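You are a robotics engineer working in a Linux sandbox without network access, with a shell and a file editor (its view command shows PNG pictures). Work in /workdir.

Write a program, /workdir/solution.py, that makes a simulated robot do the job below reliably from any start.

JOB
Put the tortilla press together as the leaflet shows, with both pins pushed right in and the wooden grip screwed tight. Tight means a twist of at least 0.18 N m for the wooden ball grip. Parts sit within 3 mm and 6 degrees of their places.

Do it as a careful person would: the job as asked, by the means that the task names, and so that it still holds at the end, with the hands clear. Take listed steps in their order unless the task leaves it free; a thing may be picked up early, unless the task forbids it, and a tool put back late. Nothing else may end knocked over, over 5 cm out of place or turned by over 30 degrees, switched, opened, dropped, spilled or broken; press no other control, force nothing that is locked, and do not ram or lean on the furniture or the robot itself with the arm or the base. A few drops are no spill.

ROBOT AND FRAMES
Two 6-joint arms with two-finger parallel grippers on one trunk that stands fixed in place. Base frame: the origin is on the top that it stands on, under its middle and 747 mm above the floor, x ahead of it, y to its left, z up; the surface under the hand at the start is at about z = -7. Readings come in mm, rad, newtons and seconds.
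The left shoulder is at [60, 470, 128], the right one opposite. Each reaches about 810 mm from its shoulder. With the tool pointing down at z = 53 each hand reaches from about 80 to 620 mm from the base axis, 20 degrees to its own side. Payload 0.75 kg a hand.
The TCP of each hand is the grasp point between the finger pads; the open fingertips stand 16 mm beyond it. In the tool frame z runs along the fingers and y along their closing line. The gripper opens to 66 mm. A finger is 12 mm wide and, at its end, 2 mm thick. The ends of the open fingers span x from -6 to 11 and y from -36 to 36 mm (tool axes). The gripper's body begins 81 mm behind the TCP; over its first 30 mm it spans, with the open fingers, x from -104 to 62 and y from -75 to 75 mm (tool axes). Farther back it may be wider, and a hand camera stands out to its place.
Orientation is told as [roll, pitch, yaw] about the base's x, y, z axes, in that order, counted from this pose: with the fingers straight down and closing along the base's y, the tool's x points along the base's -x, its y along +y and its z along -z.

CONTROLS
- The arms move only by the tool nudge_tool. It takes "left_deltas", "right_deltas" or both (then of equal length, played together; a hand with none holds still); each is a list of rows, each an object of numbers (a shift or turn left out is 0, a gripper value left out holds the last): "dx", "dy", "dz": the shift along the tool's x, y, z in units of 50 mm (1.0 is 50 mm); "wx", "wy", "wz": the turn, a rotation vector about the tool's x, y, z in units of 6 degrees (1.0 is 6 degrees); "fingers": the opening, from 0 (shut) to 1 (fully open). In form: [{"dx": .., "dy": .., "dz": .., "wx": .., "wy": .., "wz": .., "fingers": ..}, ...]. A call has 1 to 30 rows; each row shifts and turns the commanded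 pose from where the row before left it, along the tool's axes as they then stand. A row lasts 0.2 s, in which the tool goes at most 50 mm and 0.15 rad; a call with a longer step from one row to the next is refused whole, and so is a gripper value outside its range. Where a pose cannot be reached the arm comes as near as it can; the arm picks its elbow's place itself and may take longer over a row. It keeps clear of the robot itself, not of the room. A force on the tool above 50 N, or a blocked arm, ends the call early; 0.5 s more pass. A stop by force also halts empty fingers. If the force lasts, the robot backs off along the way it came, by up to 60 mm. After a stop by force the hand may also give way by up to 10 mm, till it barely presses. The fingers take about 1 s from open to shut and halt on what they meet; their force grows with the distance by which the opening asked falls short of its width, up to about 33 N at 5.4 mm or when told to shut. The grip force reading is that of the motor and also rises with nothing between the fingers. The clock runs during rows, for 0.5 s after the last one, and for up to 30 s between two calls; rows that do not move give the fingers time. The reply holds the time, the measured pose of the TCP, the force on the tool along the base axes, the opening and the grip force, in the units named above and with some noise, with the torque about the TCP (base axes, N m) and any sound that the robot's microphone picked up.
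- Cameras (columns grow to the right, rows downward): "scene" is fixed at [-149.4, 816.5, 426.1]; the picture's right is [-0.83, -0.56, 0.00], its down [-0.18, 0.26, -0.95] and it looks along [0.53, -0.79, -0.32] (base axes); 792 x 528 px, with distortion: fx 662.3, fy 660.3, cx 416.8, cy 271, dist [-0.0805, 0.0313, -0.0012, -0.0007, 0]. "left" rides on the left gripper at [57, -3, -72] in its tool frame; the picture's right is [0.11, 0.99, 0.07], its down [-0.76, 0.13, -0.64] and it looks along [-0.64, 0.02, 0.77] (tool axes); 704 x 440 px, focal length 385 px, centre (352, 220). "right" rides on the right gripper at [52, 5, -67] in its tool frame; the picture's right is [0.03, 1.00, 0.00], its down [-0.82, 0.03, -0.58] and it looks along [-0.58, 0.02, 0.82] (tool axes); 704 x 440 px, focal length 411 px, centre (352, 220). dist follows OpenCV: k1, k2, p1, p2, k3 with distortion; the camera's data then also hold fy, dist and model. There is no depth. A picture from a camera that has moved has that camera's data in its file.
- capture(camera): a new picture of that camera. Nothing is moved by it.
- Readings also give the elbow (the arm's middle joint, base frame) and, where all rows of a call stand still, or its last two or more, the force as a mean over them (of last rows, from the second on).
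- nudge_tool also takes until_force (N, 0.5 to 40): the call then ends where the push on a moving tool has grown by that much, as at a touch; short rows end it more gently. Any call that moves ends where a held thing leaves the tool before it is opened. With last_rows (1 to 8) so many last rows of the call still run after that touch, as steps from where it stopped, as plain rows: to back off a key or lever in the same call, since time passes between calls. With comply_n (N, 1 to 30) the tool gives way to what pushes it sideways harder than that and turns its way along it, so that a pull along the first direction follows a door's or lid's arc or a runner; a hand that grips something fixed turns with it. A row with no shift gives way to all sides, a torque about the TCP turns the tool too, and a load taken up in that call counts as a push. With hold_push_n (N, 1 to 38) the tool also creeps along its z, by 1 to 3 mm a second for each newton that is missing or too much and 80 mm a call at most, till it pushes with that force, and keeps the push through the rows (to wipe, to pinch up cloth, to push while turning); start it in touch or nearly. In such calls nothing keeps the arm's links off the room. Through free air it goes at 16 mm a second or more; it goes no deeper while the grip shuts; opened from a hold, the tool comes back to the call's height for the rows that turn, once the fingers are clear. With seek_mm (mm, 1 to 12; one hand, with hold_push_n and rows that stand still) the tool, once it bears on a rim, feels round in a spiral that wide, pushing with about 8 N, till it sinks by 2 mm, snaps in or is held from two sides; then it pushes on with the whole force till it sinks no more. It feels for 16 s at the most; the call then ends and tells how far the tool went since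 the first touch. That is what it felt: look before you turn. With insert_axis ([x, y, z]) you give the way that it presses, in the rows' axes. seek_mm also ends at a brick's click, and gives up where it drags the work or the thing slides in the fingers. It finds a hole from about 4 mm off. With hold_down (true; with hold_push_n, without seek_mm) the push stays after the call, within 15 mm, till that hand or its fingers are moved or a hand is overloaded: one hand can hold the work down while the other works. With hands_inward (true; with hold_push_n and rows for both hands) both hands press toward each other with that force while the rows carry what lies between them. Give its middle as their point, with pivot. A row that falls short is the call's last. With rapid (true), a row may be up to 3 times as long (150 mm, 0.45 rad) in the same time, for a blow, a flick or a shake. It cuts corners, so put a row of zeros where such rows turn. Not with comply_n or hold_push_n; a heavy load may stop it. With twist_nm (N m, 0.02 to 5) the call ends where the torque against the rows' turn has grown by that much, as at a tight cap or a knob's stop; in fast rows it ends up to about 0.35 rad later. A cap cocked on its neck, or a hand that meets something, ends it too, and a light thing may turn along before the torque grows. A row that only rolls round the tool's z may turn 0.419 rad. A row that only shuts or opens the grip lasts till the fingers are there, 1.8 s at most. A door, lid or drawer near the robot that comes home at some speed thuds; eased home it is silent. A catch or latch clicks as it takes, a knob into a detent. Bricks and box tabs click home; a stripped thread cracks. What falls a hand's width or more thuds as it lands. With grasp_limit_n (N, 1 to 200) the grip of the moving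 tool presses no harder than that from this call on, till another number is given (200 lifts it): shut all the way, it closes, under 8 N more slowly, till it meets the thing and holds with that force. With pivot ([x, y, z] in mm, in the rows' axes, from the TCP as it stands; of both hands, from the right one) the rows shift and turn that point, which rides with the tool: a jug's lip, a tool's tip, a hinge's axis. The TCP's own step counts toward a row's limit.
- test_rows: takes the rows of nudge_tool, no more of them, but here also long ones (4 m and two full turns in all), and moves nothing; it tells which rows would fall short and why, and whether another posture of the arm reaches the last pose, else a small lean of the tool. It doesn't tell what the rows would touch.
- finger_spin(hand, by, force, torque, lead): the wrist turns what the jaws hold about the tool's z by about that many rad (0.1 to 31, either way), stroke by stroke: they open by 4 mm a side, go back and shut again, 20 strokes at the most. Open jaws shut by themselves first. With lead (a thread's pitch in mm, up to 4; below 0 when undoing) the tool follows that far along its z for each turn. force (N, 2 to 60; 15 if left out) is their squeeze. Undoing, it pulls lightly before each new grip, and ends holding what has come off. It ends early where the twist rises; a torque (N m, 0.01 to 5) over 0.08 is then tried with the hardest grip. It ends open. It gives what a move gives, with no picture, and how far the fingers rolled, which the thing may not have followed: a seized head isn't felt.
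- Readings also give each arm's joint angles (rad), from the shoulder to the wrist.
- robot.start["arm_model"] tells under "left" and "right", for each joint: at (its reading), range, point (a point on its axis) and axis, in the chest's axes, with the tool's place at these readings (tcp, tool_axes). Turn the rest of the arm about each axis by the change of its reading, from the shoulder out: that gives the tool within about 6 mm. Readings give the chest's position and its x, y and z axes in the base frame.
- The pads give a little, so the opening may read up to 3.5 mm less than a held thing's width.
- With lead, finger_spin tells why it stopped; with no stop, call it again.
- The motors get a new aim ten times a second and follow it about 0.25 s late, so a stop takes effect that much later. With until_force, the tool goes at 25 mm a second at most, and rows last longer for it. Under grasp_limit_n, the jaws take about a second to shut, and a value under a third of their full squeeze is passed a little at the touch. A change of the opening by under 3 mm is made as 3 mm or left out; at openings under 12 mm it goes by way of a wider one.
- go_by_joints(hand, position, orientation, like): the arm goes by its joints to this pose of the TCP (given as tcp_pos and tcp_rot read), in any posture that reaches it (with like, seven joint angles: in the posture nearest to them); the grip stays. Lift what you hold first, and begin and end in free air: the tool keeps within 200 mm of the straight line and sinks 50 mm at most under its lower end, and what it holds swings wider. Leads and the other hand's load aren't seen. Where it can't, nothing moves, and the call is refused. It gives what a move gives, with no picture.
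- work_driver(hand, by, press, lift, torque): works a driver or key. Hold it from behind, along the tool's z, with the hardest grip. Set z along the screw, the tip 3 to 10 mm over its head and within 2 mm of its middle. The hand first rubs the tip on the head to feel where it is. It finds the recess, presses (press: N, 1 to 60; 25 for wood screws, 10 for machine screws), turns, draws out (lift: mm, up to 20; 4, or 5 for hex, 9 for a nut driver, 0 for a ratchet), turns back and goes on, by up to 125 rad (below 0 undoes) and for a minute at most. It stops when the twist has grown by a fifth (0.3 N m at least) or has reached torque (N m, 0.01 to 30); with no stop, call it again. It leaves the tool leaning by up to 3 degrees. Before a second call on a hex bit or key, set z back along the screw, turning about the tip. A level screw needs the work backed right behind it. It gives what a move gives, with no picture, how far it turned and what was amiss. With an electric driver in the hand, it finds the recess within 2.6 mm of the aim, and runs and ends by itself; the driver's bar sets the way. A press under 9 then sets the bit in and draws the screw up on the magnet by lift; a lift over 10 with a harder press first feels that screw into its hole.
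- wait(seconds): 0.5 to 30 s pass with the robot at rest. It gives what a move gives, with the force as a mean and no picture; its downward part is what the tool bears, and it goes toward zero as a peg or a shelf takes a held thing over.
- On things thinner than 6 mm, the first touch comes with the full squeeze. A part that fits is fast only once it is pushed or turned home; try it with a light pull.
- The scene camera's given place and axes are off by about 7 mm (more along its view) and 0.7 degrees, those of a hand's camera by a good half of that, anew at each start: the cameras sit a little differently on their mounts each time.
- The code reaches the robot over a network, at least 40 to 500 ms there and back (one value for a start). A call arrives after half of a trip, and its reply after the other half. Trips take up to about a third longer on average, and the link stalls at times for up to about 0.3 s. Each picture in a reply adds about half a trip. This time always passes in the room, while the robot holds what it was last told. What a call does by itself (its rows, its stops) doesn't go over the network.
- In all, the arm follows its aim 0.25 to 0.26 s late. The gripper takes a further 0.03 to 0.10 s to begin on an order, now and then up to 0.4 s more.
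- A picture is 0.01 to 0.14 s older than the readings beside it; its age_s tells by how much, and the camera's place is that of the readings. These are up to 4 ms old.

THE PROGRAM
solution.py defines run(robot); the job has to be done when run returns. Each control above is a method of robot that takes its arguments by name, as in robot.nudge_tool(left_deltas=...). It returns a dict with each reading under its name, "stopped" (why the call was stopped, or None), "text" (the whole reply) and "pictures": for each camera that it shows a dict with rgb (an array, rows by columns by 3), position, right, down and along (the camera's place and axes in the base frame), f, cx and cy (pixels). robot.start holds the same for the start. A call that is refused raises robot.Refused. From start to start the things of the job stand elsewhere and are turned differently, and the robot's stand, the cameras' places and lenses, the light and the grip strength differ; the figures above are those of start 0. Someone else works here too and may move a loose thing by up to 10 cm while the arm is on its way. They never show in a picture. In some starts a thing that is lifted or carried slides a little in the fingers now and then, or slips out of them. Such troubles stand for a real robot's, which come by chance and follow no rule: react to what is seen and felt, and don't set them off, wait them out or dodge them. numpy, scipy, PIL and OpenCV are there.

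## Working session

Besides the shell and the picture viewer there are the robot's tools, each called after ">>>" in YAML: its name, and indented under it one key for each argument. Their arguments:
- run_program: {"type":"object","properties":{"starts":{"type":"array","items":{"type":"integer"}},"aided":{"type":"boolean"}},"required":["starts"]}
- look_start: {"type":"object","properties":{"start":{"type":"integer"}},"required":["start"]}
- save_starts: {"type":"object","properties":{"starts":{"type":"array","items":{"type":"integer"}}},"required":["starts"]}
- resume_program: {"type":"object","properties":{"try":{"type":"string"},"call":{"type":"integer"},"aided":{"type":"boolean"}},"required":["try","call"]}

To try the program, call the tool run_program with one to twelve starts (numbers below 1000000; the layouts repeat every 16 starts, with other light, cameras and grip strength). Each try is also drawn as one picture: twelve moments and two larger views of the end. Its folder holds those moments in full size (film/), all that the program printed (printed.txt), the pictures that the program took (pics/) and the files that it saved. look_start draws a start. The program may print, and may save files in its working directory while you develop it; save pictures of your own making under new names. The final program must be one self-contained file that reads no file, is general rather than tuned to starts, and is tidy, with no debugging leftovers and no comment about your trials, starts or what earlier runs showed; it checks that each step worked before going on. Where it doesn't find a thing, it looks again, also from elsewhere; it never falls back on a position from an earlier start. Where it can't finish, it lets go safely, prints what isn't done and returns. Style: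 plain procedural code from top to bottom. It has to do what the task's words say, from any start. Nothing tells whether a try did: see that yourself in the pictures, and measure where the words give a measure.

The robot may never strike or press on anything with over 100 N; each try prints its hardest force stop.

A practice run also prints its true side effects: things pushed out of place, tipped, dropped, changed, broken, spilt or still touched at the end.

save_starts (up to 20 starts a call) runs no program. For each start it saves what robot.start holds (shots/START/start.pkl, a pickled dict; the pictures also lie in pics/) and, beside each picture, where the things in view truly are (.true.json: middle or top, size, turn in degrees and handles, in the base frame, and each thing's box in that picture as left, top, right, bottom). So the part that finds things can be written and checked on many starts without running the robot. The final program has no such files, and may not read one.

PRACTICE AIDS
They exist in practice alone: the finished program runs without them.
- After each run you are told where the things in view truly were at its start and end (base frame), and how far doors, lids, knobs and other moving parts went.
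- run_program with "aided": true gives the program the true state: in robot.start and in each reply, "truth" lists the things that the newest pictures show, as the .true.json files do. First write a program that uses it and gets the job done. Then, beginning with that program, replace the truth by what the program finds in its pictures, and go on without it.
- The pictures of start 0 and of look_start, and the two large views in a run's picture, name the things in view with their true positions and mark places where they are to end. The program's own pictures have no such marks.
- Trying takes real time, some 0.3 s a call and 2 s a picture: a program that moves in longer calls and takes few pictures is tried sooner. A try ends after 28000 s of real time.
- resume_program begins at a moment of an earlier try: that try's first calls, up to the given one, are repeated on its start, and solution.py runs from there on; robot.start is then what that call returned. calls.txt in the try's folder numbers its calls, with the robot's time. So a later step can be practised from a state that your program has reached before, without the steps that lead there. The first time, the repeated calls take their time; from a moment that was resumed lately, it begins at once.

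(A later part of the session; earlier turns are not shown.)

>>> run_program:
  starts: [18]
  aided: true

```text
start 18: the program ran to its end; ended at 184 s after 133 calls; force stops 0; side effects: none; picture: runs/015_start18/film.png
truly, at the start (base frame, mm): tortilla press base middle [255.0, 41.0, 40.0], turned -100.0 degrees; press top plate middle [318.0, 270.0, 21.0], turned 157.0 degrees; hinge pin middle [173.0, -305.0, 17.0], turned 46.0 degrees; press lever middle [256.0, -132.0, 26.0], turned -62.0 degrees; hinge pin middle [313.0, -302.0, 17.0], turned -2.0 degrees; wooden ball grip middle [414.0, 377.0, 26.0], turned -169.0 degrees
truly, at the end (base frame, mm): tortilla press base middle [255.0, 41.0, 40.0], turned -100.0 degrees; press top plate middle [318.0, 270.0, 21.0], turned 157.0 degrees; hinge pin middle [173.0, -305.0, 17.0], turned 46.0 degrees; press lever middle [256.0, -132.0, 26.0], turned -62.0 degrees; hinge pin middle [313.0, -302.0, 17.0], turned -2.0 degrees; wooden ball grip middle [414.0, 377.0, 26.0], turned -169.0 degrees; tortilla press leaflet middle [525.0, -15.0, 131.0], turned -102.0 degrees; green drying board middle [264.0, 46.0, 11.0], turned -101.0 degrees
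fingers
  0 -0 0 -0 -0 -0 -0 0 -1 0 0
  1 4 4 4 3 4 3 3 4 4 4
  2 0 1 2 2 2 2 2 2 1 1
  4 -3 -5 -5 -7 -3 -5 -6 -9 -3 -10
roll 20
  0 -1 -1 -1 -1 -0 -1 -0 -1 -1 -1
  1 0 0 0 0 0 0 0 1 1 -0
  2 4 3 5 6 6 5 5 6 6 7
  4 -0 1 1 2 -2 1 2 3 2 -2
roll 200
  0 -0 0 -0 1 -0 0 -0 0
  1 0 -1 -0 -0 -1 -1 -0 -0
  2 -0 2 2 1 3 3 2 2
  4 1 1 4 3 2 -4 1 -2
waist 2
  0 -0 1 2 6 7 10 12 14 17 20 20 23 23 26 26 27
  1 -0 -1 -0 1 1 1 0 -0 1 -0 -0 0 -0 -0 1 1
  2 0 1 1 -1 -1 -2 -1 0 -1 1 1 0 1 1 2 1
  4 -0 -0 -0 -1 -1 -0 -2 1 3 3 3 3 2 3 -0 0
shoulder 3
  0 0 1 2 3 4 4 4 4 3 4 7 7 7 7
  1 0 -1 5 6 10 10 10 16 19 20 26 30 34 33
  2 0 2 -0 -0 -0 1 2 3 4 4 4 4 3 4
  4 0 -3 6 2 5 -0 -2 2 2 -1 -1 -0 7 1
shoulder -3
  0 -0 -1 -1 -1 0 -0 0 -1 -0 -0 -0 -0 0 -0 -0 0 0 -0
  1 0 0 0 1 1 0 1 2 -1 -1 -4 -7 -13 -13 -15 -21 -22 -24
  2 -0 1 0 -1 -1 0 -0 -2 1 0 1 -2 -1 -1 -1 -1 -2 -1
  4 2 5 3 5 0 -2 0 8 -4 -4 1 2 -3 -2 1 -3 -4 1
elbow -3
  0 0 -0 -1 0 0 0 0 -0 0 0 0 0 0 0
  1 -1 -1 -1 -1 -1 -2 -2 -2 -1 -1 -1 -1 -1 -1
  2 0 -0 -2 -4 -8 -14 -17 -22 -26 -26 -26 -31 -38 -38
  4 1 -1 3 -1 1 2 1 3 7 -5 -5 2 6 6
elbow 3
  0 0 0 -0 0 0 0 0 0 0 -0 -0 -0 1 1
  1 0 0 0 -1 -0 -1 -1 -1 -3 -3 -3 -2 -2 -3
  2 0 0 -1 7 6 11 12 13 24 24 24 27 27 35
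  4 0 0 -6 -15 -10 -10 -9 -8 -16 -6 -6 -9 -9 -10
elbow -3 in 10 rows
  0 -1 -1 -1 -0 -1 -1 -0 -3 -2 -3 -4 -4 -5 -5
  1 -1 -0 -1 -1 -0 -0 -1 -1 -1 -1 -1 -1 -1 -2
  2 1 -1 -1 -4 -16 -24 -33 -36 -39 -46 -49 -50 -60 -65
  4 5 10 6 7 14 18 27 18 23 28 26 26 31 37
elbow 3 until
  0 -1 -0 -0 -3 -2 -1 -2 -1 -1 -2 -2 -3 -3 -4
  1 -0 2 1 1 0 1 -0 1 1 1 2 1 0 1
  2 1 -2 -2 -2 4 4 7 11 13 21 22 24 31 33
  4 -2 -4 -7 -6 -12 -8 -9 -6 -6 -9 -8 -7 -8 -4
== end at call 133 t=184
cpu 0 s
```

```bash
cd /workdir; ls dev; wc -l dev/p[0-9]_*.py; cat dev/p1_core.py
```

```text
build.py
calls.py
crop.py
fing.py
fit0.pkl
fit0.py
fit1.py
fit2.py
geo.py
jt.py
lay.py
lib.py
models.py
mont.py
o_false.py
o_find.py
o_pin.py
ov.py
p1_core.py
p2_find.py
p3_move.py
p4_steps.py
probe_lib.py
rp.py
t1.py
t2.py
t3.py
t_id.py
t_settle.py
t_survey.py
th.pkl
wrap.py
  551 dev/p1_core.py
  131 dev/p2_find.py
  184 dev/p3_move.py
  393 dev/p4_steps.py
 1259 total
"""Puts the tortilla press together: top plate, pin, lever, pin, ball grip.

Edge models of the parts are fitted to the pictures of the hand cameras. One Kalman filter
holds the poses of the parts, their size and the errors of both arms and cameras.
Lengths are in mm and angles in rad; a pose is a 4 x 4 matrix in the robot's base frame.
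"""
import cv2
import numpy as np
from scipy.ndimage import maximum_filter
from scipy.spatial import ConvexHull
from scipy.spatial.transform import Rotation

X, Y, Z = np.eye(3)
ZERO = np.zeros(3)
DEG = np.pi / 180
HANDS = ("left", "right")
OTHER = {"left": "right", "right": "left"}
SIDE = {"left": 1, "right": -1}
PINS = ("first pin", "second pin")
PARTS = ("base", "plate", "lever", "grip") + PINS

W = {}  # all that the program knows at the moment; filled by begin()


class Unfinished(Exception):
    """The job can't be carried on."""


# ---------------------------------------------------------------- poses

def unit(v):
    return v / (np.linalg.norm(v, axis=-1, keepdims=True) + 1e-12)


def length(v):
    return float(np.linalg.norm(v))


def wrap(angle):
    return (angle + np.pi) % (2 * np.pi) - np.pi


def heading(v):
    return np.arctan2(v[1], v[0])


def pose(shift=ZERO, rotation=ZERO):
    T = np.eye(4)
    T[:3, :3] = cv2.Rodrigues(np.array(rotation, float))[0]
    T[:3, 3] = shift
    return T


def turn(rotation):
    return pose(ZERO, rotation)


def inv(T):
    return np.linalg.inv(T)


def apply(T, points):
    return np.asarray(points) @ T[:3, :3].T + T[:3, 3]


def rotation_of(T):
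    return Rotation.from_matrix(T[:3, :3]).as_rotvec()


def raised(T, height):
    return pose(height * Z) @ T


# ---------------------------------------------------------------- shapes of the parts
# A solid is (edges, planes). An edge row holds a point, its tangent, and for the contour of a
# round body its signed radius and taper. A plane row holds an outward normal and an offset.

def spread(a, b, gap):
    count = max(2, round(abs(b - a) / gap))
    return a + (b - a) * (np.arange(count) + 0.5) / count


def line(a, b, gap):
    a, b = np.array(a, float), np.array(b, float)
    return np.array([[*(a + t * (b - a)), *unit(b - a), 0, 0]
                     for t in spread(0, 1, gap / length(b - a))])


def box(low, high, gap=3.0):
    low, high = np.array(low, float), np.array(high, float)
    corners = [np.where([i & 1, i & 2, i & 4], high, low) for i in range(8)]
    edges = [line(corners[i], corners[i | bit], gap)
             for i in range(8) for bit in (1, 2, 4) if not i & bit]
    return np.vstack(edges), np.vstack([np.c_[np.eye(3), high], np.c_[-np.eye(3), -low]])


def ring(axis, centre, radius, gap=2.0):
    angles = spread(0, 2 * np.pi, gap / radius)[:, None]
    out = np.cos(angles) * np.roll(axis, 1) + np.sin(angles) * np.roll(axis, 2)
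    return np.c_[centre + radius * out, np.cross(axis, out), 0 * out[:, :2]], np.zeros((0, 4))


def cone(axis, centre, ends, radii, gap=2.0, rims=(0, 1)):
    centre = np.array(centre, float)
    taper = (radii[1] - radii[0]) / (ends[1] - ends[0])
    edges = [ring(axis, centre + axis * ends[i], radii[i], gap)[0] for i in rims]
    edges += [[[*(centre + axis * t), *axis, side * (radii[0] + taper * (t - ends[0])), taper]]
              for t in spread(*ends, gap) for side in (1, -1)]
    facets = 48 if radii[0] > 30 else 16
    normals = ring(axis, ZERO, 1.0, 2 * np.pi / facets)[0][:, :3] - taper * axis
    offsets = normals @ (centre + axis * ends[0]) + radii[0] * np.cos(np.pi / facets)
    lids = [[*axis, centre @ axis + ends[1]], [*-axis, -centre @ axis - ends[0]]]
    return np.vstack(edges), np.vstack([np.c_[normals, offsets] / np.hypot(1, taper), lids])


def shape(*solids):
    return {"edges": np.vstack([edges for edges, _ in solids]),
            "hulls": [planes for _, planes in solids if len(planes)]}


# The base's y runs from its tall ears to its low ears; the pins go in from its +x side.
LOW_HINGE = np.array([0, 97.2, 28.6])
TALL_HINGE = np.array([0, -97.3, 53.6])
EAR_FACE = 23.1
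KNUCKLE = np.array([0, 97.3, 8.9])
STUD_TOP = np.array([0, 201.9, 16.0])
PIN_TIP = np.array([53.8, 0, 0])
PIN_SHOULDER = 9.9


def base_shape():
    solids = [cone(Z, ZERO, (11.5, 18.7), (81, 81), 5),
              box((-22.8, 70, 10.2), (22.8, 111.8, 17.6)),
              box((-22.8, -111.8, 10.2), (22.8, -70, 17.6)),
              box((-14, 107.2, 16), (14, 111.3, 28.3)),
              box((-9.2, -111.4, 16), (9.2, -107.5, 53.2))]
    for hinge, inner in ((LOW_HINGE, 13.5), (TALL_HINGE, 8.7)):
        for a, b in ((inner, EAR_FACE), (-EAR_FACE, -inner)):
            edges, planes = cone(X, hinge, (a, b), (8.75, 8.75))
            solids.append((edges[edges[:, 2] > hinge[2] - 0.01], planes))
            edges, planes = box((a, hinge[1] - 8.75, 16), (b, hinge[1] + 8.75, hinge[2]), 2.5)
            solids.append((edges[edges[:, 5] > 0.5], planes))
        solids += [ring(X, hinge + x * X, 4.25, 1.2) for x in (EAR_FACE, inner)]
        solids.append(cone(X, hinge, (-25.3, -EAR_FACE), (7.1, 7.1), rims=(0,)))
    return shape(*solids)


PIN_SHAPE = shape(cone(X, ZERO, (-8.9, -7.4), (7.4, 8.7), 1.5, rims=(0,)),
                  cone(X, ZERO, (-7.4, 8.9), (8.7, 8.7), 1.5, rims=(1,)),
                  cone(X, ZERO, (8.9, 48.5), (3.1, 3.1), rims=()),
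                  cone(X, ZERO, (48.5, PIN_TIP[0]), (3.1, 1.6), 1.2, rims=(1,)))
SHAPES = {
    "base": base_shape(),
    "plate": shape(cone(Z, ZERO, (0, 4.2), (79, 79), 5, rims=(1,)),
                   cone(Z, ZERO, (4.2, 6.8), (79, 76.4), 5, rims=(1,)),
                   box((-5.6, -65.7, 6.8), (5.6, 71.1, 24.2), 4),
                   box((-12, 67.6, 3.8), (12, 92, 14.2)),
                   cone(X, KNUCKLE, (-12.2, 12.2), (8.7, 8.7)),
                   ring(X, KNUCKLE + 12.2 * X, 4.1, 1.5), ring(X, KNUCKLE - 12.2 * X, 4.1, 1.5)),
    "lever": shape(box((-6.6, 5, -8.6), (6.6, 193, 4.3), 5),
                   cone(X, ZERO, (-7.6, 7.6), (8.7, 8.7)),
                   ring(X, 7.6 * X, 4.1, 1.5), ring(X, -7.6 * X, 4.1, 1.5),
                   cone(Z, STUD_TOP * Y, (-8.8, 5.3), (12.2, 12.2)),
                   cone(Z, STUD_TOP * Y, (5.3, STUD_TOP[2]), (2.6, 2.6), 1.5)),
    "grip": shape(cone(Z, ZERO, (0, 13.8), (10.2, 10.2), rims=(0,)),
                  cone(Z, ZERO, (13.8, 17.2), (12.2, 15.7), rims=(1,)),
                  cone(Z, ZERO, (17.2, 31), (15.7, 15.7), rims=()),
                  cone(Z, ZERO, (31, 34.6), (15.7, 13))),
    "first pin": PIN_SHAPE,
    "second pin": PIN_SHAPE,
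}

# One finger in the tool's axes, with y counted outward from its pad.
FINGER_EDGES = np.vstack([line((-2.6, 0.3, 13), (-14.7, 3.6, -21.7), 1.5),
                          line((-0.6, 0, 16.3), (5.7, 0, 16.5), 0.7),
                          line((9.3, 2.7, 13.3), (15, 15, -15.3), 1.3)])
FINGER_BODIES = (np.array([(-1.4, 0, 16.3), (6.5, 0, 16.5), (7, 1.5, 16), (-26, 6.6, -54),
                           (16.4, 17.8, -22), (16.4, 4, -22), (16, 24, -30), (-26, 34, -54)]),
                 np.array([(16, 6, -30), (16, 24, -30), (10, 32, -40), (-10, 44, -54),
                           (-24, 8, -54), (18, 26, -50), (18, 7, -50)]))
HAND_BODY = box((-104, -75, -130), (62, 75, -81), 25)


def both_fingers(points, opening):
    return [(points + opening / 2 * Y) * [1, side, 1] for side in (1, -1)]


def outline(edges, eye):
    """The points and tangents of the edges, with the contours as they appear from eye."""
    points, tangents = edges[:, :3].copy(), edges[:, 3:6].copy()
    real = np.ones(len(edges), bool)
    i = np.flatnonzero(edges[:, 6])
    axis, radius, taper = tangents[i], edges[i, 6:7], edges[i, 7:8]
    along = ((eye - points[i]) * axis).sum(1, keepdims=True)
    across = eye - points[i] - along * axis
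    cos = (abs(radius) + taper * along) / (np.linalg.norm(across, axis=1, keepdims=True) + 1e-9)
    real[i] = abs(cos[:, 0]) < 0.98
    cos, across = cos.clip(-1, 1), unit(across)
    out = cos * across + np.sign(radius) * np.sqrt(1 - cos ** 2) * np.cross(axis, across)
    points[i] += abs(radius) * out
    tangents[i] = axis + taper * out
    return points[real], tangents[real]


def hidden(hulls, eye, points, grow=-0.15):
    """Which points lie in or behind one of the convex hulls."""
    result = np.zeros(len(points), bool)
    for planes in hulls:
        rate = (points - eye) @ planes[:, :3].T
        rate[abs(rate) < 1e-9] = 1e-9
        t = (planes[:, 3] + grow - planes[:, :3] @ eye) / rate
        enter = np.where(rate < 0, t, 0).max(1, initial=0)
        result |= enter < np.where(rate > 0, t, 1).min(1, initial=1)
    return result


# ---------------------------------------------------------------- the arms

SHOULDER = {hand: np.array([60, 470 * SIDE[hand], 128.0]) for hand in HANDS}
UPPER_ARM = np.array([59.55, 0, 300])
FOREARM = 300.0
HAND_LENGTH = 199.8
JOINT_LOW = np.array([-2.0, -0.8, 0.55, -2.9, 0.25, -2.95])
JOINT_HIGH = np.array([2.0, 1.17, 2.9, 2.9, 2.12, 2.95])
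JOINT_SAG = np.array([0, 0.012, 0, 0, 0, 0])
JOINT_LAG = np.array([0.005, 0.0135, 0.005, 0.004, 0.005, 0.006])


def chain(hand, q):
    """The tool's pose at these joint angles, and each joint's twist about the origin."""
    waist = turn(q[0] * Z)
    upper = waist @ turn(q[1] * Y)
    fore = upper @ pose(UPPER_ARM, q[2] * Y) @ turn(q[3] * Z)
    wrist = fore @ pose(FOREARM * Z, q[4] * Y)
    joints = ((waist, 2), (upper, 1), (upper @ pose(UPPER_ARM), 1), (fore, 2), (wrist, 1), (wrist, 2))
    points = np.array([T[:3, 3] for T, _ in joints]) + SHOULDER[hand]
    axes = np.array([T[:3, i] for T, i in joints])
    tool = pose(SHOULDER[hand]) @ wrist @ pose(HAND_LENGTH * Z, q[5] * Z)
    return tool, np.c_[np.cross(points, axes), axes].T


def solve_arm(hand, tool):
    """The joint angles for this pose; out of reach they leave the elbow straight."""
    wrist = apply(tool, -HAND_LENGTH * Z) - SHOULDER[hand]
    upper, crook = length(UPPER_ARM), np.arctan2(UPPER_ARM[0], UPPER_ARM[2])
    cos = (wrist @ wrist - upper ** 2 - FOREARM ** 2) / (2 * upper * FOREARM)
    bend = np.arccos(np.clip(cos, -1, 1))
    lean = (np.arctan2(length(wrist[:2]), wrist[2]) - crook
            - np.arctan2(FOREARM * np.sin(bend), upper + FOREARM * np.cos(bend)))
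    M = (turn(heading(wrist) * Z) @ turn((lean + bend + crook) * Y)).T @ tool
    return np.array([heading(wrist), lean, bend + crook, np.arctan2(M[1, 2], M[0, 2]),
                     np.arccos(np.clip(M[2, 2], -1, 1)), np.arctan2(M[2, 1], -M[2, 0])])


def joints_for(hand, goal):
    """The joint readings at which the tool truly is at goal."""
    est = W["est"]
    return solve_arm(hand, inv(est[hand + " foot"]) @ goal @ inv(est[hand])) - est[hand + " joints"]


def joint_margin(hand, *goals):
    q = np.array([joints_for(hand, goal) for goal in goals])
    return min((q - JOINT_LOW).min(), (JOINT_HIGH - q).min())


# ---------------------------------------------------------------- the filter

NODES = [hand + end for hand in HANDS for end in (" foot", " joints", "", " camera")] + list(PARTS)
SLOT = {name: slice(6 * i, 6 * i + 6) for i, name in enumerate(NODES)}
STATES = 6 * len(NODES) + 1  # the last one is the size of the parts
WANDER = np.array([1.0, 1.0, 1.0, 0.004, 0.004, 0.004])  # what the joint offsets don't explain


def size():
    return W["est"]["size"]


def place(name, est, joints):
    """The pose of a node, and how each of the filter's states would twist it."""
    if name in HANDS:
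        foot, basis = place(name + " foot", est, joints)
        tool, basis[:, SLOT[name + " joints"]] = chain(name, joints[name] + est[name + " joints"])
        T = foot @ tool
    elif W["parent"].get(name):
        T, basis = place(W["parent"][name], est, joints)
    else:
        T, basis = np.eye(4), np.zeros((6, STATES))
    T = T @ est[name]
    R = T[:3, :3]
    basis[:, SLOT[name]] = np.block([[R, np.cross(T[:3, 3], R.T).T], [0 * R, R]])
    return T, basis


def where(name):
    return place(name, W["est"], W["joints"])[0]


def spot(name, point):
    """Where a point of a part's model is."""
    return apply(where(name), size() * np.array(point))


def corrected(est, change):
    new = {"size": est["size"] * (1 + change[-1])}
    for name in est.keys() - {"size"}:
        step = change[SLOT[name]]
        new[name] = est[name] + step if est[name].ndim == 1 else est[name] @ pose(step[:3], step[3:])
    return new


def loosen(name, shift, rotation):
    """Makes a pose less certain, along and about its own axes."""
    W["cov"][SLOT[name], SLOT[name]] += np.diag(np.r_[shift + ZERO, rotation + ZERO] ** 2)


def assume(name, value, shift, rotation, parent=None):
    W["est"][name], W["parent"][name] = value, parent
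    W["cov"][SLOT[name], :] = W["cov"][:, SLOT[name]] = 0
    loosen(name, shift, rotation)


def attach(name, parent):
    """From now on the part rides with parent; with None it lies still."""
    T, before = place(name, W["est"], W["joints"])
    W["est"][name], W["parent"][name] = (inv(where(parent)) @ T if parent else T), parent
    after = place(name, W["est"], W["joints"])[1]
    change = np.eye(STATES)
    change[SLOT[name]] += np.linalg.solve(after[:, SLOT[name]], before - after)
    W["cov"] = change @ W["cov"] @ change.T


def weigh(jacobian, misfit, weight):
    """The change of the states, and their covariance, after these measurements."""
    cov = np.linalg.solve(np.eye(STATES) + W["cov"] @ (jacobian.T * weight) @ jacobian, W["cov"])
    return cov @ (jacobian.T @ (weight * misfit)), (cov + cov.T) / 2


def read(reply):
    """Takes in the readings of a reply."""
    W["reply"] = reply
    for hand in HANDS:
        tool = pose(reply[hand + "_tcp_pos"],
                    Rotation.from_euler("xyz", reply[hand + "_tcp_rot"]).as_rotvec())
        q = solve_arm(hand, tool @ turn(np.pi * Y))
        keep = np.exp(-length(q - W["joints"].get(hand, q)) / 0.7 - 0.01)
        W["joints"] = {**W["joints"], hand: q}
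        W["est"][hand] = pose(keep * W["est"][hand][:3, 3], keep * rotation_of(W["est"][hand]))
        W["cov"][SLOT[hand], :] *= keep
        W["cov"][:, SLOT[hand]] *= keep
        loosen(hand, *np.split(WANDER * np.sqrt(1 - keep ** 2), 2))
    return reply


def opening(hand):
    return W["reply"][hand + "_opening"]


def begin(robot):
    W.update(robot=robot, est={"size": 1.03}, parent={}, joints={}, colours={},
             cov=np.zeros((STATES, STATES)),
             lead={hand: -JOINT_SAG for hand in HANDS})
    W["cov"][-1, -1] = 0.04 ** 2
    for hand in HANDS:
        assume(hand + " foot", np.eye(4), 5, 0.003)
        assume(hand + " joints", np.array([0, 0, 0, 0, 0.02, 0]), 0.012, (0.035, 0.035, 0.045))
        assume(hand, np.eye(4), WANDER[:3], WANDER[3:])
    read(robot.start)
    for hand in HANDS:
        picture = robot.start["pictures"][hand]
        axes = np.array([picture["right"], picture["down"], picture["along"]]).T
        mount = inv(chain(hand, W["joints"][hand])[0]) @ pose(picture["position"], rotation_of(axes))
        assume(hand + " camera", mount, (2.5, 2.5, 5), 0.005, hand)


# ---------------------------------------------------------------- seeing

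CONTRASTS = np.array([[1 / 3, 1 / 3, 1 / 3], [-3, 3, 0], [0, 2, -2]], np.float32)
BINS = 8


def project(shot, camera, points):
    local = (points - camera[:3, 3]) @ camera[:3, :3]
    return local[..., :2] / np.maximum(local[..., 2:], 1) * shot["f"] + shot["centre"]


def sample(image, pixels):
    return cv2.remap(image, pixels.astype(np.float32), None, cv2.INTER_LINEAR)


def snap(hand):
    """A new picture of a hand's camera, with its edges worked out."""
    picture = W["robot"].capture(camera=hand)["pictures"][hand]
    shot = {"hand": hand, "joints": W["joints"], "opening": {h: opening(h) for h in HANDS},
            "f": picture["f"], "centre": np.array([picture["cx"], picture["cy"]]) - 0.5,
            "rgb": cv2.GaussianBlur(np.float32(picture["rgb"]), (0, 0), 0.8), "maps": {}}
    level = 32 * (cv2.GaussianBlur(shot["rgb"], (0, 0), 5) + 14)
    gx = cv2.transform(cv2.Scharr(shot["rgb"], cv2.CV_32F, 1, 0) / level, CONTRASTS)
    gy = cv2.transform(cv2.Scharr(shot["rgb"], cv2.CV_32F, 0, 1) / level, CONTRASTS)
    xx, xy, yy = (np.einsum("ijk,ijk->ij", a, b) for a, b in ((gx, gx), (gx, gy), (gy, gy)))
    clutter = cv2.GaussianBlur(np.sqrt(xx + yy), (0, 0), 4) ** 2
    shot["tensor"] = np.dstack([xx, xy, yy, clutter])
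    fingers = np.zeros(xx.shape, np.uint8)
    for body in FINGER_BODIES:
        for points in both_fingers(body, opening(hand)):
            pixels = project(shot, W["est"][hand + " camera"], points)
            cv2.fillConvexPoly(fingers, cv2.convexHull(np.int32(pixels.round())), 1)
    shot["free"] = np.float32(1 - cv2.dilate(fingers, np.ones((9, 9), np.uint8)))
    logs = np.log(cv2.GaussianBlur(shot["rgb"], (0, 0), 1) + 8)
    shot["tint"] = logs[..., ::2] - logs[..., 1:2]
    return shot


def edge_strength(tensor, nx, ny):
    """The gradient's energy along a normal, and how much like a sharp edge that is (0 to 1)."""
    energy = (tensor[..., 0] * nx * nx + 2 * tensor[..., 1] * nx * ny + tensor[..., 2] * ny * ny).clip(0)
    share = energy / (tensor[..., 0] + tensor[..., 2] + 1e-7)
    return energy, share ** 4 * energy / (energy + tensor[..., 3] + 0.012 ** 2)


def edge_maps(shot, reach, masked):
    """For each direction, how near each pixel is to an edge of that direction."""
    if (reach, masked) not in shot["maps"]:
        if "plain" not in shot["maps"]:
            shot["maps"]["plain"] = [edge_strength(shot["tensor"], float(np.cos(a)), float(np.sin(a)))[1] ** 2
                                     for a in np.arange(BINS) * np.pi / BINS]
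        kernel = np.ones((2 * reach - 1, 2 * reach - 1), np.uint8)
        maps = [cv2.dilate(m * shot["free"] if masked else m, kernel) for m in shot["maps"]["plain"]]
        shot["maps"][reach, masked] = np.array([np.pad(cv2.GaussianBlur(m, (0, 0), 0.7 * reach), 1)
                                                for m in maps])
    return shot["maps"][reach, masked]


def edge_score(maps, pixels, normals):
    """How well each set of pixels lies on edges with these normals."""
    bins = np.rint(np.arctan2(normals[..., 1], normals[..., 0]) * BINS / np.pi).astype(int) % BINS
    columns = (pixels[..., 0] + 1.5).clip(0, maps.shape[2] - 1).astype(int)
    rows = (pixels[..., 1] + 1.5).clip(0, maps.shape[1] - 1).astype(int)
    return maps[bins, rows, columns].mean(-1)


def in_sight(shot, name, est):
    """The edge points of a part that nothing hides, and their tangents, in its own axes."""
    hand, scale = shot["hand"], est["size"]
    if name == hand:
        return (np.vstack(both_fingers(FINGER_EDGES[:, :3], shot["opening"][hand])),
                np.vstack(both_fingers(FINGER_EDGES[:, 3:6], 0)))
    camera = place(hand + " camera", est, shot["joints"])[0]
    T, eye = place(name, est, shot["joints"])[0], camera[:3, 3]
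    points, tangents = outline(SHAPES[name]["edges"], apply(inv(T), eye) / scale)
    world = apply(T, points * scale)
    pixels = project(shot, camera, world)
    seen = np.flatnonzero((sample(shot["free"], pixels[None])[0] > 0.5)
                          & (abs(pixels - shot["centre"]) < shot["centre"] - 3).all(1))
    for other in PARTS:
        if other in est:
            back = inv(place(other, est, shot["joints"])[0])
            seen = seen[~hidden(SHAPES[other]["hulls"], apply(back, eye) / scale,
                                apply(back, world[seen]) / scale)]
    back = inv(place(OTHER[hand], est, shot["joints"])[0])
    hulls = [ConvexHull(finger).equations * [1, 1, 1, -1] for body in FINGER_BODIES
             for finger in both_fingers(body, shot["opening"][OTHER[hand]])]
    seen = seen[~hidden(hulls, apply(back, eye), apply(back, world[seen]), 1.0)]
    return points[seen], tangents[seen]


def predict(shot, name, est, points, tangents):
    """The pixels of these edge points, their normals, and how the states would move the pixels."""
    camera, camera_basis = place(shot["hand"] + " camera", est, shot["joints"])
    T, basis = place(name, est, shot["joints"])
    world = apply(T, points * (est["size"] if name in PARTS else 1))
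    pixels = project(shot, camera, world)
    along = unit(project(shot, camera, world + 0.01 * tangents @ T[:3, :3].T) - pixels)
    depth = (world - camera[:3, 3]) @ camera[:3, 2]
    slope = ((shot["f"] * camera[:3, :2].T - (pixels - shot["centre"])[..., None] * camera[:3, 2])
             / depth[:, None, None])
    motion = np.concatenate([slope, np.cross(world[:, None], slope)], 2) @ (basis - camera_basis)
    if name in PARTS:
        motion[..., -1] = (slope * (world - T[:3, 3])[:, None]).sum(2)
    return pixels, along[:, ::-1] * [1, -1], motion


def nearest_edges(shot, pixels, normals, blur):
    """How far along each normal the likeliest edge lies, how sure that is, and how strong."""
    steps = np.arange(-3 * blur - 1, 3 * blur + 1.1, 0.5)
    tensor = sample(shot["tensor"], pixels[:, None] + steps[:, None] * normals[:, None])
    energy, strength = edge_strength(tensor, normals[:, :1], normals[:, 1:])
    slope = cv2.GaussianBlur(np.sqrt(energy), (5, 1), 1.0)
    before, here, after = slope[:, :-2], slope[:, 1:-1], slope[:, 2:]
    peak = (here > before) & (here >= after)
    offsets = steps[1:-1] + 0.25 * peak * (before - after) / np.minimum(before - 2 * here + after, -1e-9)
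    odds = peak * strength[:, 1:-1] ** 2 * np.exp(-0.5 * (offsets / blur) ** 2)
    best = np.arange(len(pixels)), odds.argmax(1)
    return offsets[best], odds[best] / (odds.sum(1) + 0.15), odds[best]


def likely_changes(shot, name, points, tangents, limit):
    """Searches what the filter deems possible, within about limit pixels, for changes that put
    the model on edges."""
    skip = max(1, len(points) // 130)
    pixels, normals, motion = predict(shot, name, W["est"], points[::skip], tangents[::skip])
    values, vectors = np.linalg.eigh(W["cov"])
    root = vectors * np.sqrt(values.clip(0))
    modes, sizes, directions = np.linalg.svd(motion.reshape(-1, STATES) @ root, full_matrices=False)
    modes, sizes = np.float32(modes[:, :7] * sizes[:7]), sizes[:7] / np.sqrt(len(pixels)) + 1e-6
    if sizes[0] < 1.5:
        return [np.zeros(STATES)]
    random = np.random.default_rng(0)
    kept, width = np.zeros((1, 7)), np.where(sizes > 1.5, np.minimum(1.3, limit / sizes), 0.3)
    for reach in [r for r in (8, 4) if min(sizes[0], limit) > 1.5 * r] + [2, 2, 1]:
        tried = np.repeat(kept, 3000 // len(kept), 0)
        tried = np.vstack([kept, tried + width * random.standard_normal(tried.shape)])
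        moved = np.float32(pixels) + (np.float32(tried) @ modes.T).reshape(len(tried), -1, 2)
        score = edge_score(edge_maps(shot, reach, name in PARTS), moved, normals)
        kept = tried[np.argsort(0.002 * (tried ** 2).sum(1) - score)[:60]]
        width = np.minimum(0.7, 0.6 * reach / sizes)
    return [root @ directions[:7].T @ kept[0]] + ([np.zeros(STATES)] if sizes[0] < 8 else [])


def fit(shot, name, limit=40):
    """Fits a part to a picture. Gives the quality (0 to 1), the new estimates and covariance."""
    best = 0.0, W["est"], W["cov"]
    edges = in_sight(shot, name, W["est"])
    if len(edges[0]) < (50 if name == "base" else 15):
        return best
    for change in likely_changes(shot, name, *edges, limit):
        for step, blur in enumerate((2.5, 2.0, 1.5, 1.5, 1.2, 1.2)):
            est = corrected(W["est"], change)
            if step % 3 == 0:
                edges = in_sight(shot, name, est)
            if len(edges[0]) < 15:
                break
            pixels, normals, motion = predict(shot, name, est, *edges)
            offsets, sure, strength = nearest_edges(shot, pixels, normals, blur)
            jacobian = np.einsum("ij,ijk->ik", normals, motion)
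            weight = sure / blur ** 2 * min(0.6, 90 / len(sure))
            change, cov = weigh(jacobian, offsets + jacobian @ change, weight)
        else:
            if strength.mean() > best[0]:
                best = float(strength.mean()), corrected(W["est"], change), cov
    return best


GOOD_FIT = 0.18


def see(shot, name):
    """Updates the filter if the part shows in the picture about where it is thought to be."""
    quality, est, cov = fit(shot, name)
    if quality > GOOD_FIT:
        W["est"], W["cov"] = est, cov
    return quality > GOOD_FIT
```

```bash
cd /workdir; cat dev/p3_move.py
```

```text
# ---------------------------------------------------------------- moving

PAD = np.array([2.5, 0, 10])  # the point of the tool at which things are held
HAND_BALLS = np.array([(0, 50, -97, 30), (0, -50, -97, 30), (0, 0, -105, 38), (-75, 0, -108, 33),
                       (45, 0, -85, 22), (0, 0, -150, 40), (0, 0, -200, 40)])
FINGER_BALLS = np.array([(2.5, 1, 11, 5), (2, 4, 0, 9), (0, 9, -15, 14), (-2, 16, -35, 20),
                         (-4, 24, -58, 24)])


def hand_of(name):
    """The hand that a part rides with, or None."""
    while name and name not in HANDS:
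        name = W["parent"].get(name)
    return name


def tool_for(name, goal):
    """The pose of the hand that puts what it holds, or itself, at goal."""
    return goal @ inv(where(name)) @ where(hand_of(name))


def part_points(names):
    return np.vstack([np.zeros((0, 3))] + [spot(name, SHAPES[name]["edges"][::4, :3])
                                           for name in names if name in W["est"]])


def obstacles(*but):
    return part_points(name for name in PARTS if name not in but and not hand_of(name))


def arm_balls(hand, tool, width):
    """Centres and radii of balls that cover fingers, hand and forearm; the last is the elbow."""
    q = joints_for(hand, tool)
    elbow = SHOULDER[hand] + apply(turn(q[0] * Z) @ turn(q[1] * Y), UPPER_ARM)
    centres = apply(tool, np.vstack(both_fingers(FINGER_BALLS[:, :3], width) + [HAND_BALLS[:, :3]]))
    forearm = np.linspace(centres[-1], elbow, 6)[1:]
    return (np.vstack([centres, forearm]),
            np.r_[FINGER_BALLS[:, 3], FINGER_BALLS[:, 3], HAND_BALLS[:, 3], [35] * 5])


def gap_to(points, centres, radii):
    """The least gap between the balls and posts that reach up to the points."""
    apart = centres[:, None] - points
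    apart[..., 2] = apart[..., 2].clip(0)
    return (np.linalg.norm(apart, axis=2).min(1, initial=999) - radii).min()


def room_for(hand, tool, width=66):
    """The least gap between an arm and the leaflet, camera pole, wall and other arm."""
    centres, radii = arm_balls(hand, tool, width)
    others, other_radii = arm_balls(OTHER[hand], where(OTHER[hand]), opening(OTHER[hand]))
    gaps = [np.linalg.norm(centres[:, :2], axis=1) - 55, centres[:, 1] + 580,
            (np.linalg.norm(centres[:, None] - others, axis=2) - other_radii).min(1)]
    if "board" in W:
        gaps.append(W["board size"][0] + 25 + 0.35 * centres[:, 2] - apply(inv(W["board"]), centres)[:, 0])
    return (np.array(gaps) - radii).min()


def rows_along(path):
    steps = [inv(a) @ b for a, b in zip(path, path[1:])]
    return [dict(zip(("dx", "dy", "dz", "wx", "wy", "wz"),
                     np.r_[T[:3, 3] / 50, rotation_of(T) / (6 * DEG)].tolist())) for T in steps]


def nudge(hand, rows, **options):
    """Plays the rows. False if they were stopped."""
    for i in range(0, len(rows), 30):
        if read(W["robot"].nudge_tool(**{hand + "_deltas": rows[i:i + 30]}, **options))["stopped"]:
            return False
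    return True


def way(hand, q, by, count):
    """Poses of the tool as the joints turn: a straight line if it is short, and never below one."""
    path = [chain(hand, q + t * by)[0] for t in np.linspace(0, 1, count + 1)]
    for T, straight in zip(path, np.linspace(path[0][:3, 3], path[-1][:3, 3], count + 1)):
        T[:3, 3] = straight if abs(by).max() < 0.45 else [*T[:2, 3], max(T[2, 3], straight[2])]
    return path


def move_joints(hand, by, step=30, share=1.0, **options):
    """Turns the joints, each after taking up that share of the lead which its friction asks for."""
    q, old = W["joints"][hand], W["lead"][hand]
    full = np.where(abs(by) > 1e-6, np.sign(by) * JOINT_LAG, old)
    lead = old + share * (full - old)
    count, excess = 0, 2
    while excess > 1:
        count = max(count + 1, int(count * excess))
        path = way(hand, q + JOINT_SAG + lead, by, count)
        excess = max(max(length(T[:3, 3]) / step, length(rotation_of(T)) / 0.11)
                     for T in (inv(a) @ b for a, b in zip(path, path[1:])))
    aim = chain(hand, q + JOINT_SAG + old)[0]
    done = nudge(hand, rows_along([aim] + path[1 if abs(by).max() < 0.03 else 0:]), **options)
    went = W["joints"][hand] - q
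    lead = np.clip(lead + by - went, -JOINT_LAG, JOINT_LAG)
    W["lead"][hand] = lead + (full - lead) * np.clip(went * np.sign(by) / 0.02, 0, 1)
    return done


def move(name, goal, step=30, **options):
    """Moves a hand, or the part that it holds, to goal."""
    hand = hand_of(name)
    q = np.clip(joints_for(hand, tool_for(name, goal)), JOINT_LOW - 0.05, JOINT_HIGH + 0.05)
    by = q - W["joints"][hand]
    by[abs(by) < [0.001, 0.001, 0.002, 0.008, 0.008, 0.008]] = 0
    return move_joints(hand, by, step, **options)


def settle(name, goal, point=ZERO, within=1.0, tries=12):
    """Brings a point of a hand or held part to where goal puts it, with the three big joints."""
    hand = hand_of(name)
    for left in range(tries, -1, -1):
        here = apply(where(name), point)
        miss = point - apply(inv(goal), here)
        if (abs(miss) < within).all() or not left:
            return left > 0
        miss[abs(miss) < 0.5 * np.array(within)] = 0
        twists = chain(hand, W["joints"][hand])[1][:, :3]
        levers = twists[:3] + np.cross(twists[3:].T, here).T
        by = np.linalg.solve(levers, goal[:3, :3] @ miss)
        by[abs(by) * np.linalg.norm(levers, axis=0) < 0.35 * np.min(within)] = 0
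        move_joints(hand, np.r_[0.8 * by.clip(-0.06, 0.06), ZERO], 2, 0.6)


def travel(name, goal):
    """Goes up, over and down to goal, no higher than it takes to pass clear of everything."""
    hand = hand_of(name)
    ends = [where(hand), tool_for(name, goal)]
    load = apply(inv(ends[0]), part_points(part for part in PARTS if hand_of(part) == hand))
    load = np.vstack([load, *both_fingers(16.4 * Z, opening(hand))])
    posts, plans = obstacles(), []
    for height in (30, 45, 60, 80, 100, 125, 160):
        over = [raised(T, max(0, ground() + height - apply(T, load)[:, 2].min())) for T in ends]
        a, b = (joints_for(hand, T) for T in over)
        gap = min(min(gap_to(posts, apply(T, load), 0), room_for(hand, T, opening(hand)) + 8,
                      gap_to(posts, *arm_balls(hand, T, opening(hand))),
                      apply(T, load)[:, 2].min() - ground() - 10) for T in way(hand, a, b - a, 14))
        plans.append((min(gap, 15) - 0.02 * height, over))
        if gap > 15:
            break
    over = max(plans, key=lambda plan: plan[0])[1]
    if over[0][2, 3] > ends[0][2, 3] + 2:
        move(hand, over[0], 20)
    move(hand, over[1], 22 if len(load) > 2 else 35)
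    if over[1][2, 3] > ends[1][2, 3] + 2:
        move(hand, ends[1], 15)


def fingers(hand, width, **options):
    nudge(hand, [{"fingers": float(np.clip(width / 66, 0, 1))}, {}], **options)


def view_pose(hand, target, bearing, dip, distance):
    """The tool's pose from which the camera sees target just off the fingertips."""
    eye = W["est"][hand + " camera"][:3, 3] * [1, 0, 1]
    sight = unit(np.array([16, 0, 16]) - eye)
    T = turn(bearing * Z) @ turn((np.arctan2(-sight[0], sight[2]) + dip + np.pi / 2) * Y)
    return pose(target - apply(T, eye + distance * sight)) @ T


def look(hand, target, bearing, dip, distance):
    """A picture of target, from as near to the wished view as the arm can safely go."""
    changes = [(swing, nod, farther) for swing in range(-180, 180, 15)
               for nod in (0, -12, 12, -24, 24, 36) for farther in (0, -30, 40, 90, 150)
               if 12 * DEG < dip + nod * DEG < 85 * DEG]
    posts = obstacles()
    others, radii = arm_balls(OTHER[hand], where(OTHER[hand]), opening(OTHER[hand]))
    for swing, nod, farther in sorted(changes, key=lambda c: length(np.array(c) / (30, 20, 60))):
        goal = view_pose(hand, target, bearing + swing * DEG, dip + nod * DEG, distance + farther)
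        sight = np.linspace((goal @ W["est"][hand + " camera"])[:3, 3], target, 12)[:-3, None]
        if (joint_margin(hand, goal) > 0.03 and goal[2, 3] > ground() + 55 and room_for(hand, goal) > 20
                and gap_to(posts, *arm_balls(hand, goal, 66)) > 25
                and (np.linalg.norm(sight - others, axis=2) - radii).min() > 5):
            travel(hand, goal)
            break
    if opening(hand) < 60:
        fingers(hand, 66)
    return snap(hand)


def park(hand):
    goal = pose((300, 400 * SIDE[hand], 170), np.pi * Y)
    if length(where(hand)[:3, 3] - goal[:3, 3]) > 30:
        travel(hand, goal)
```

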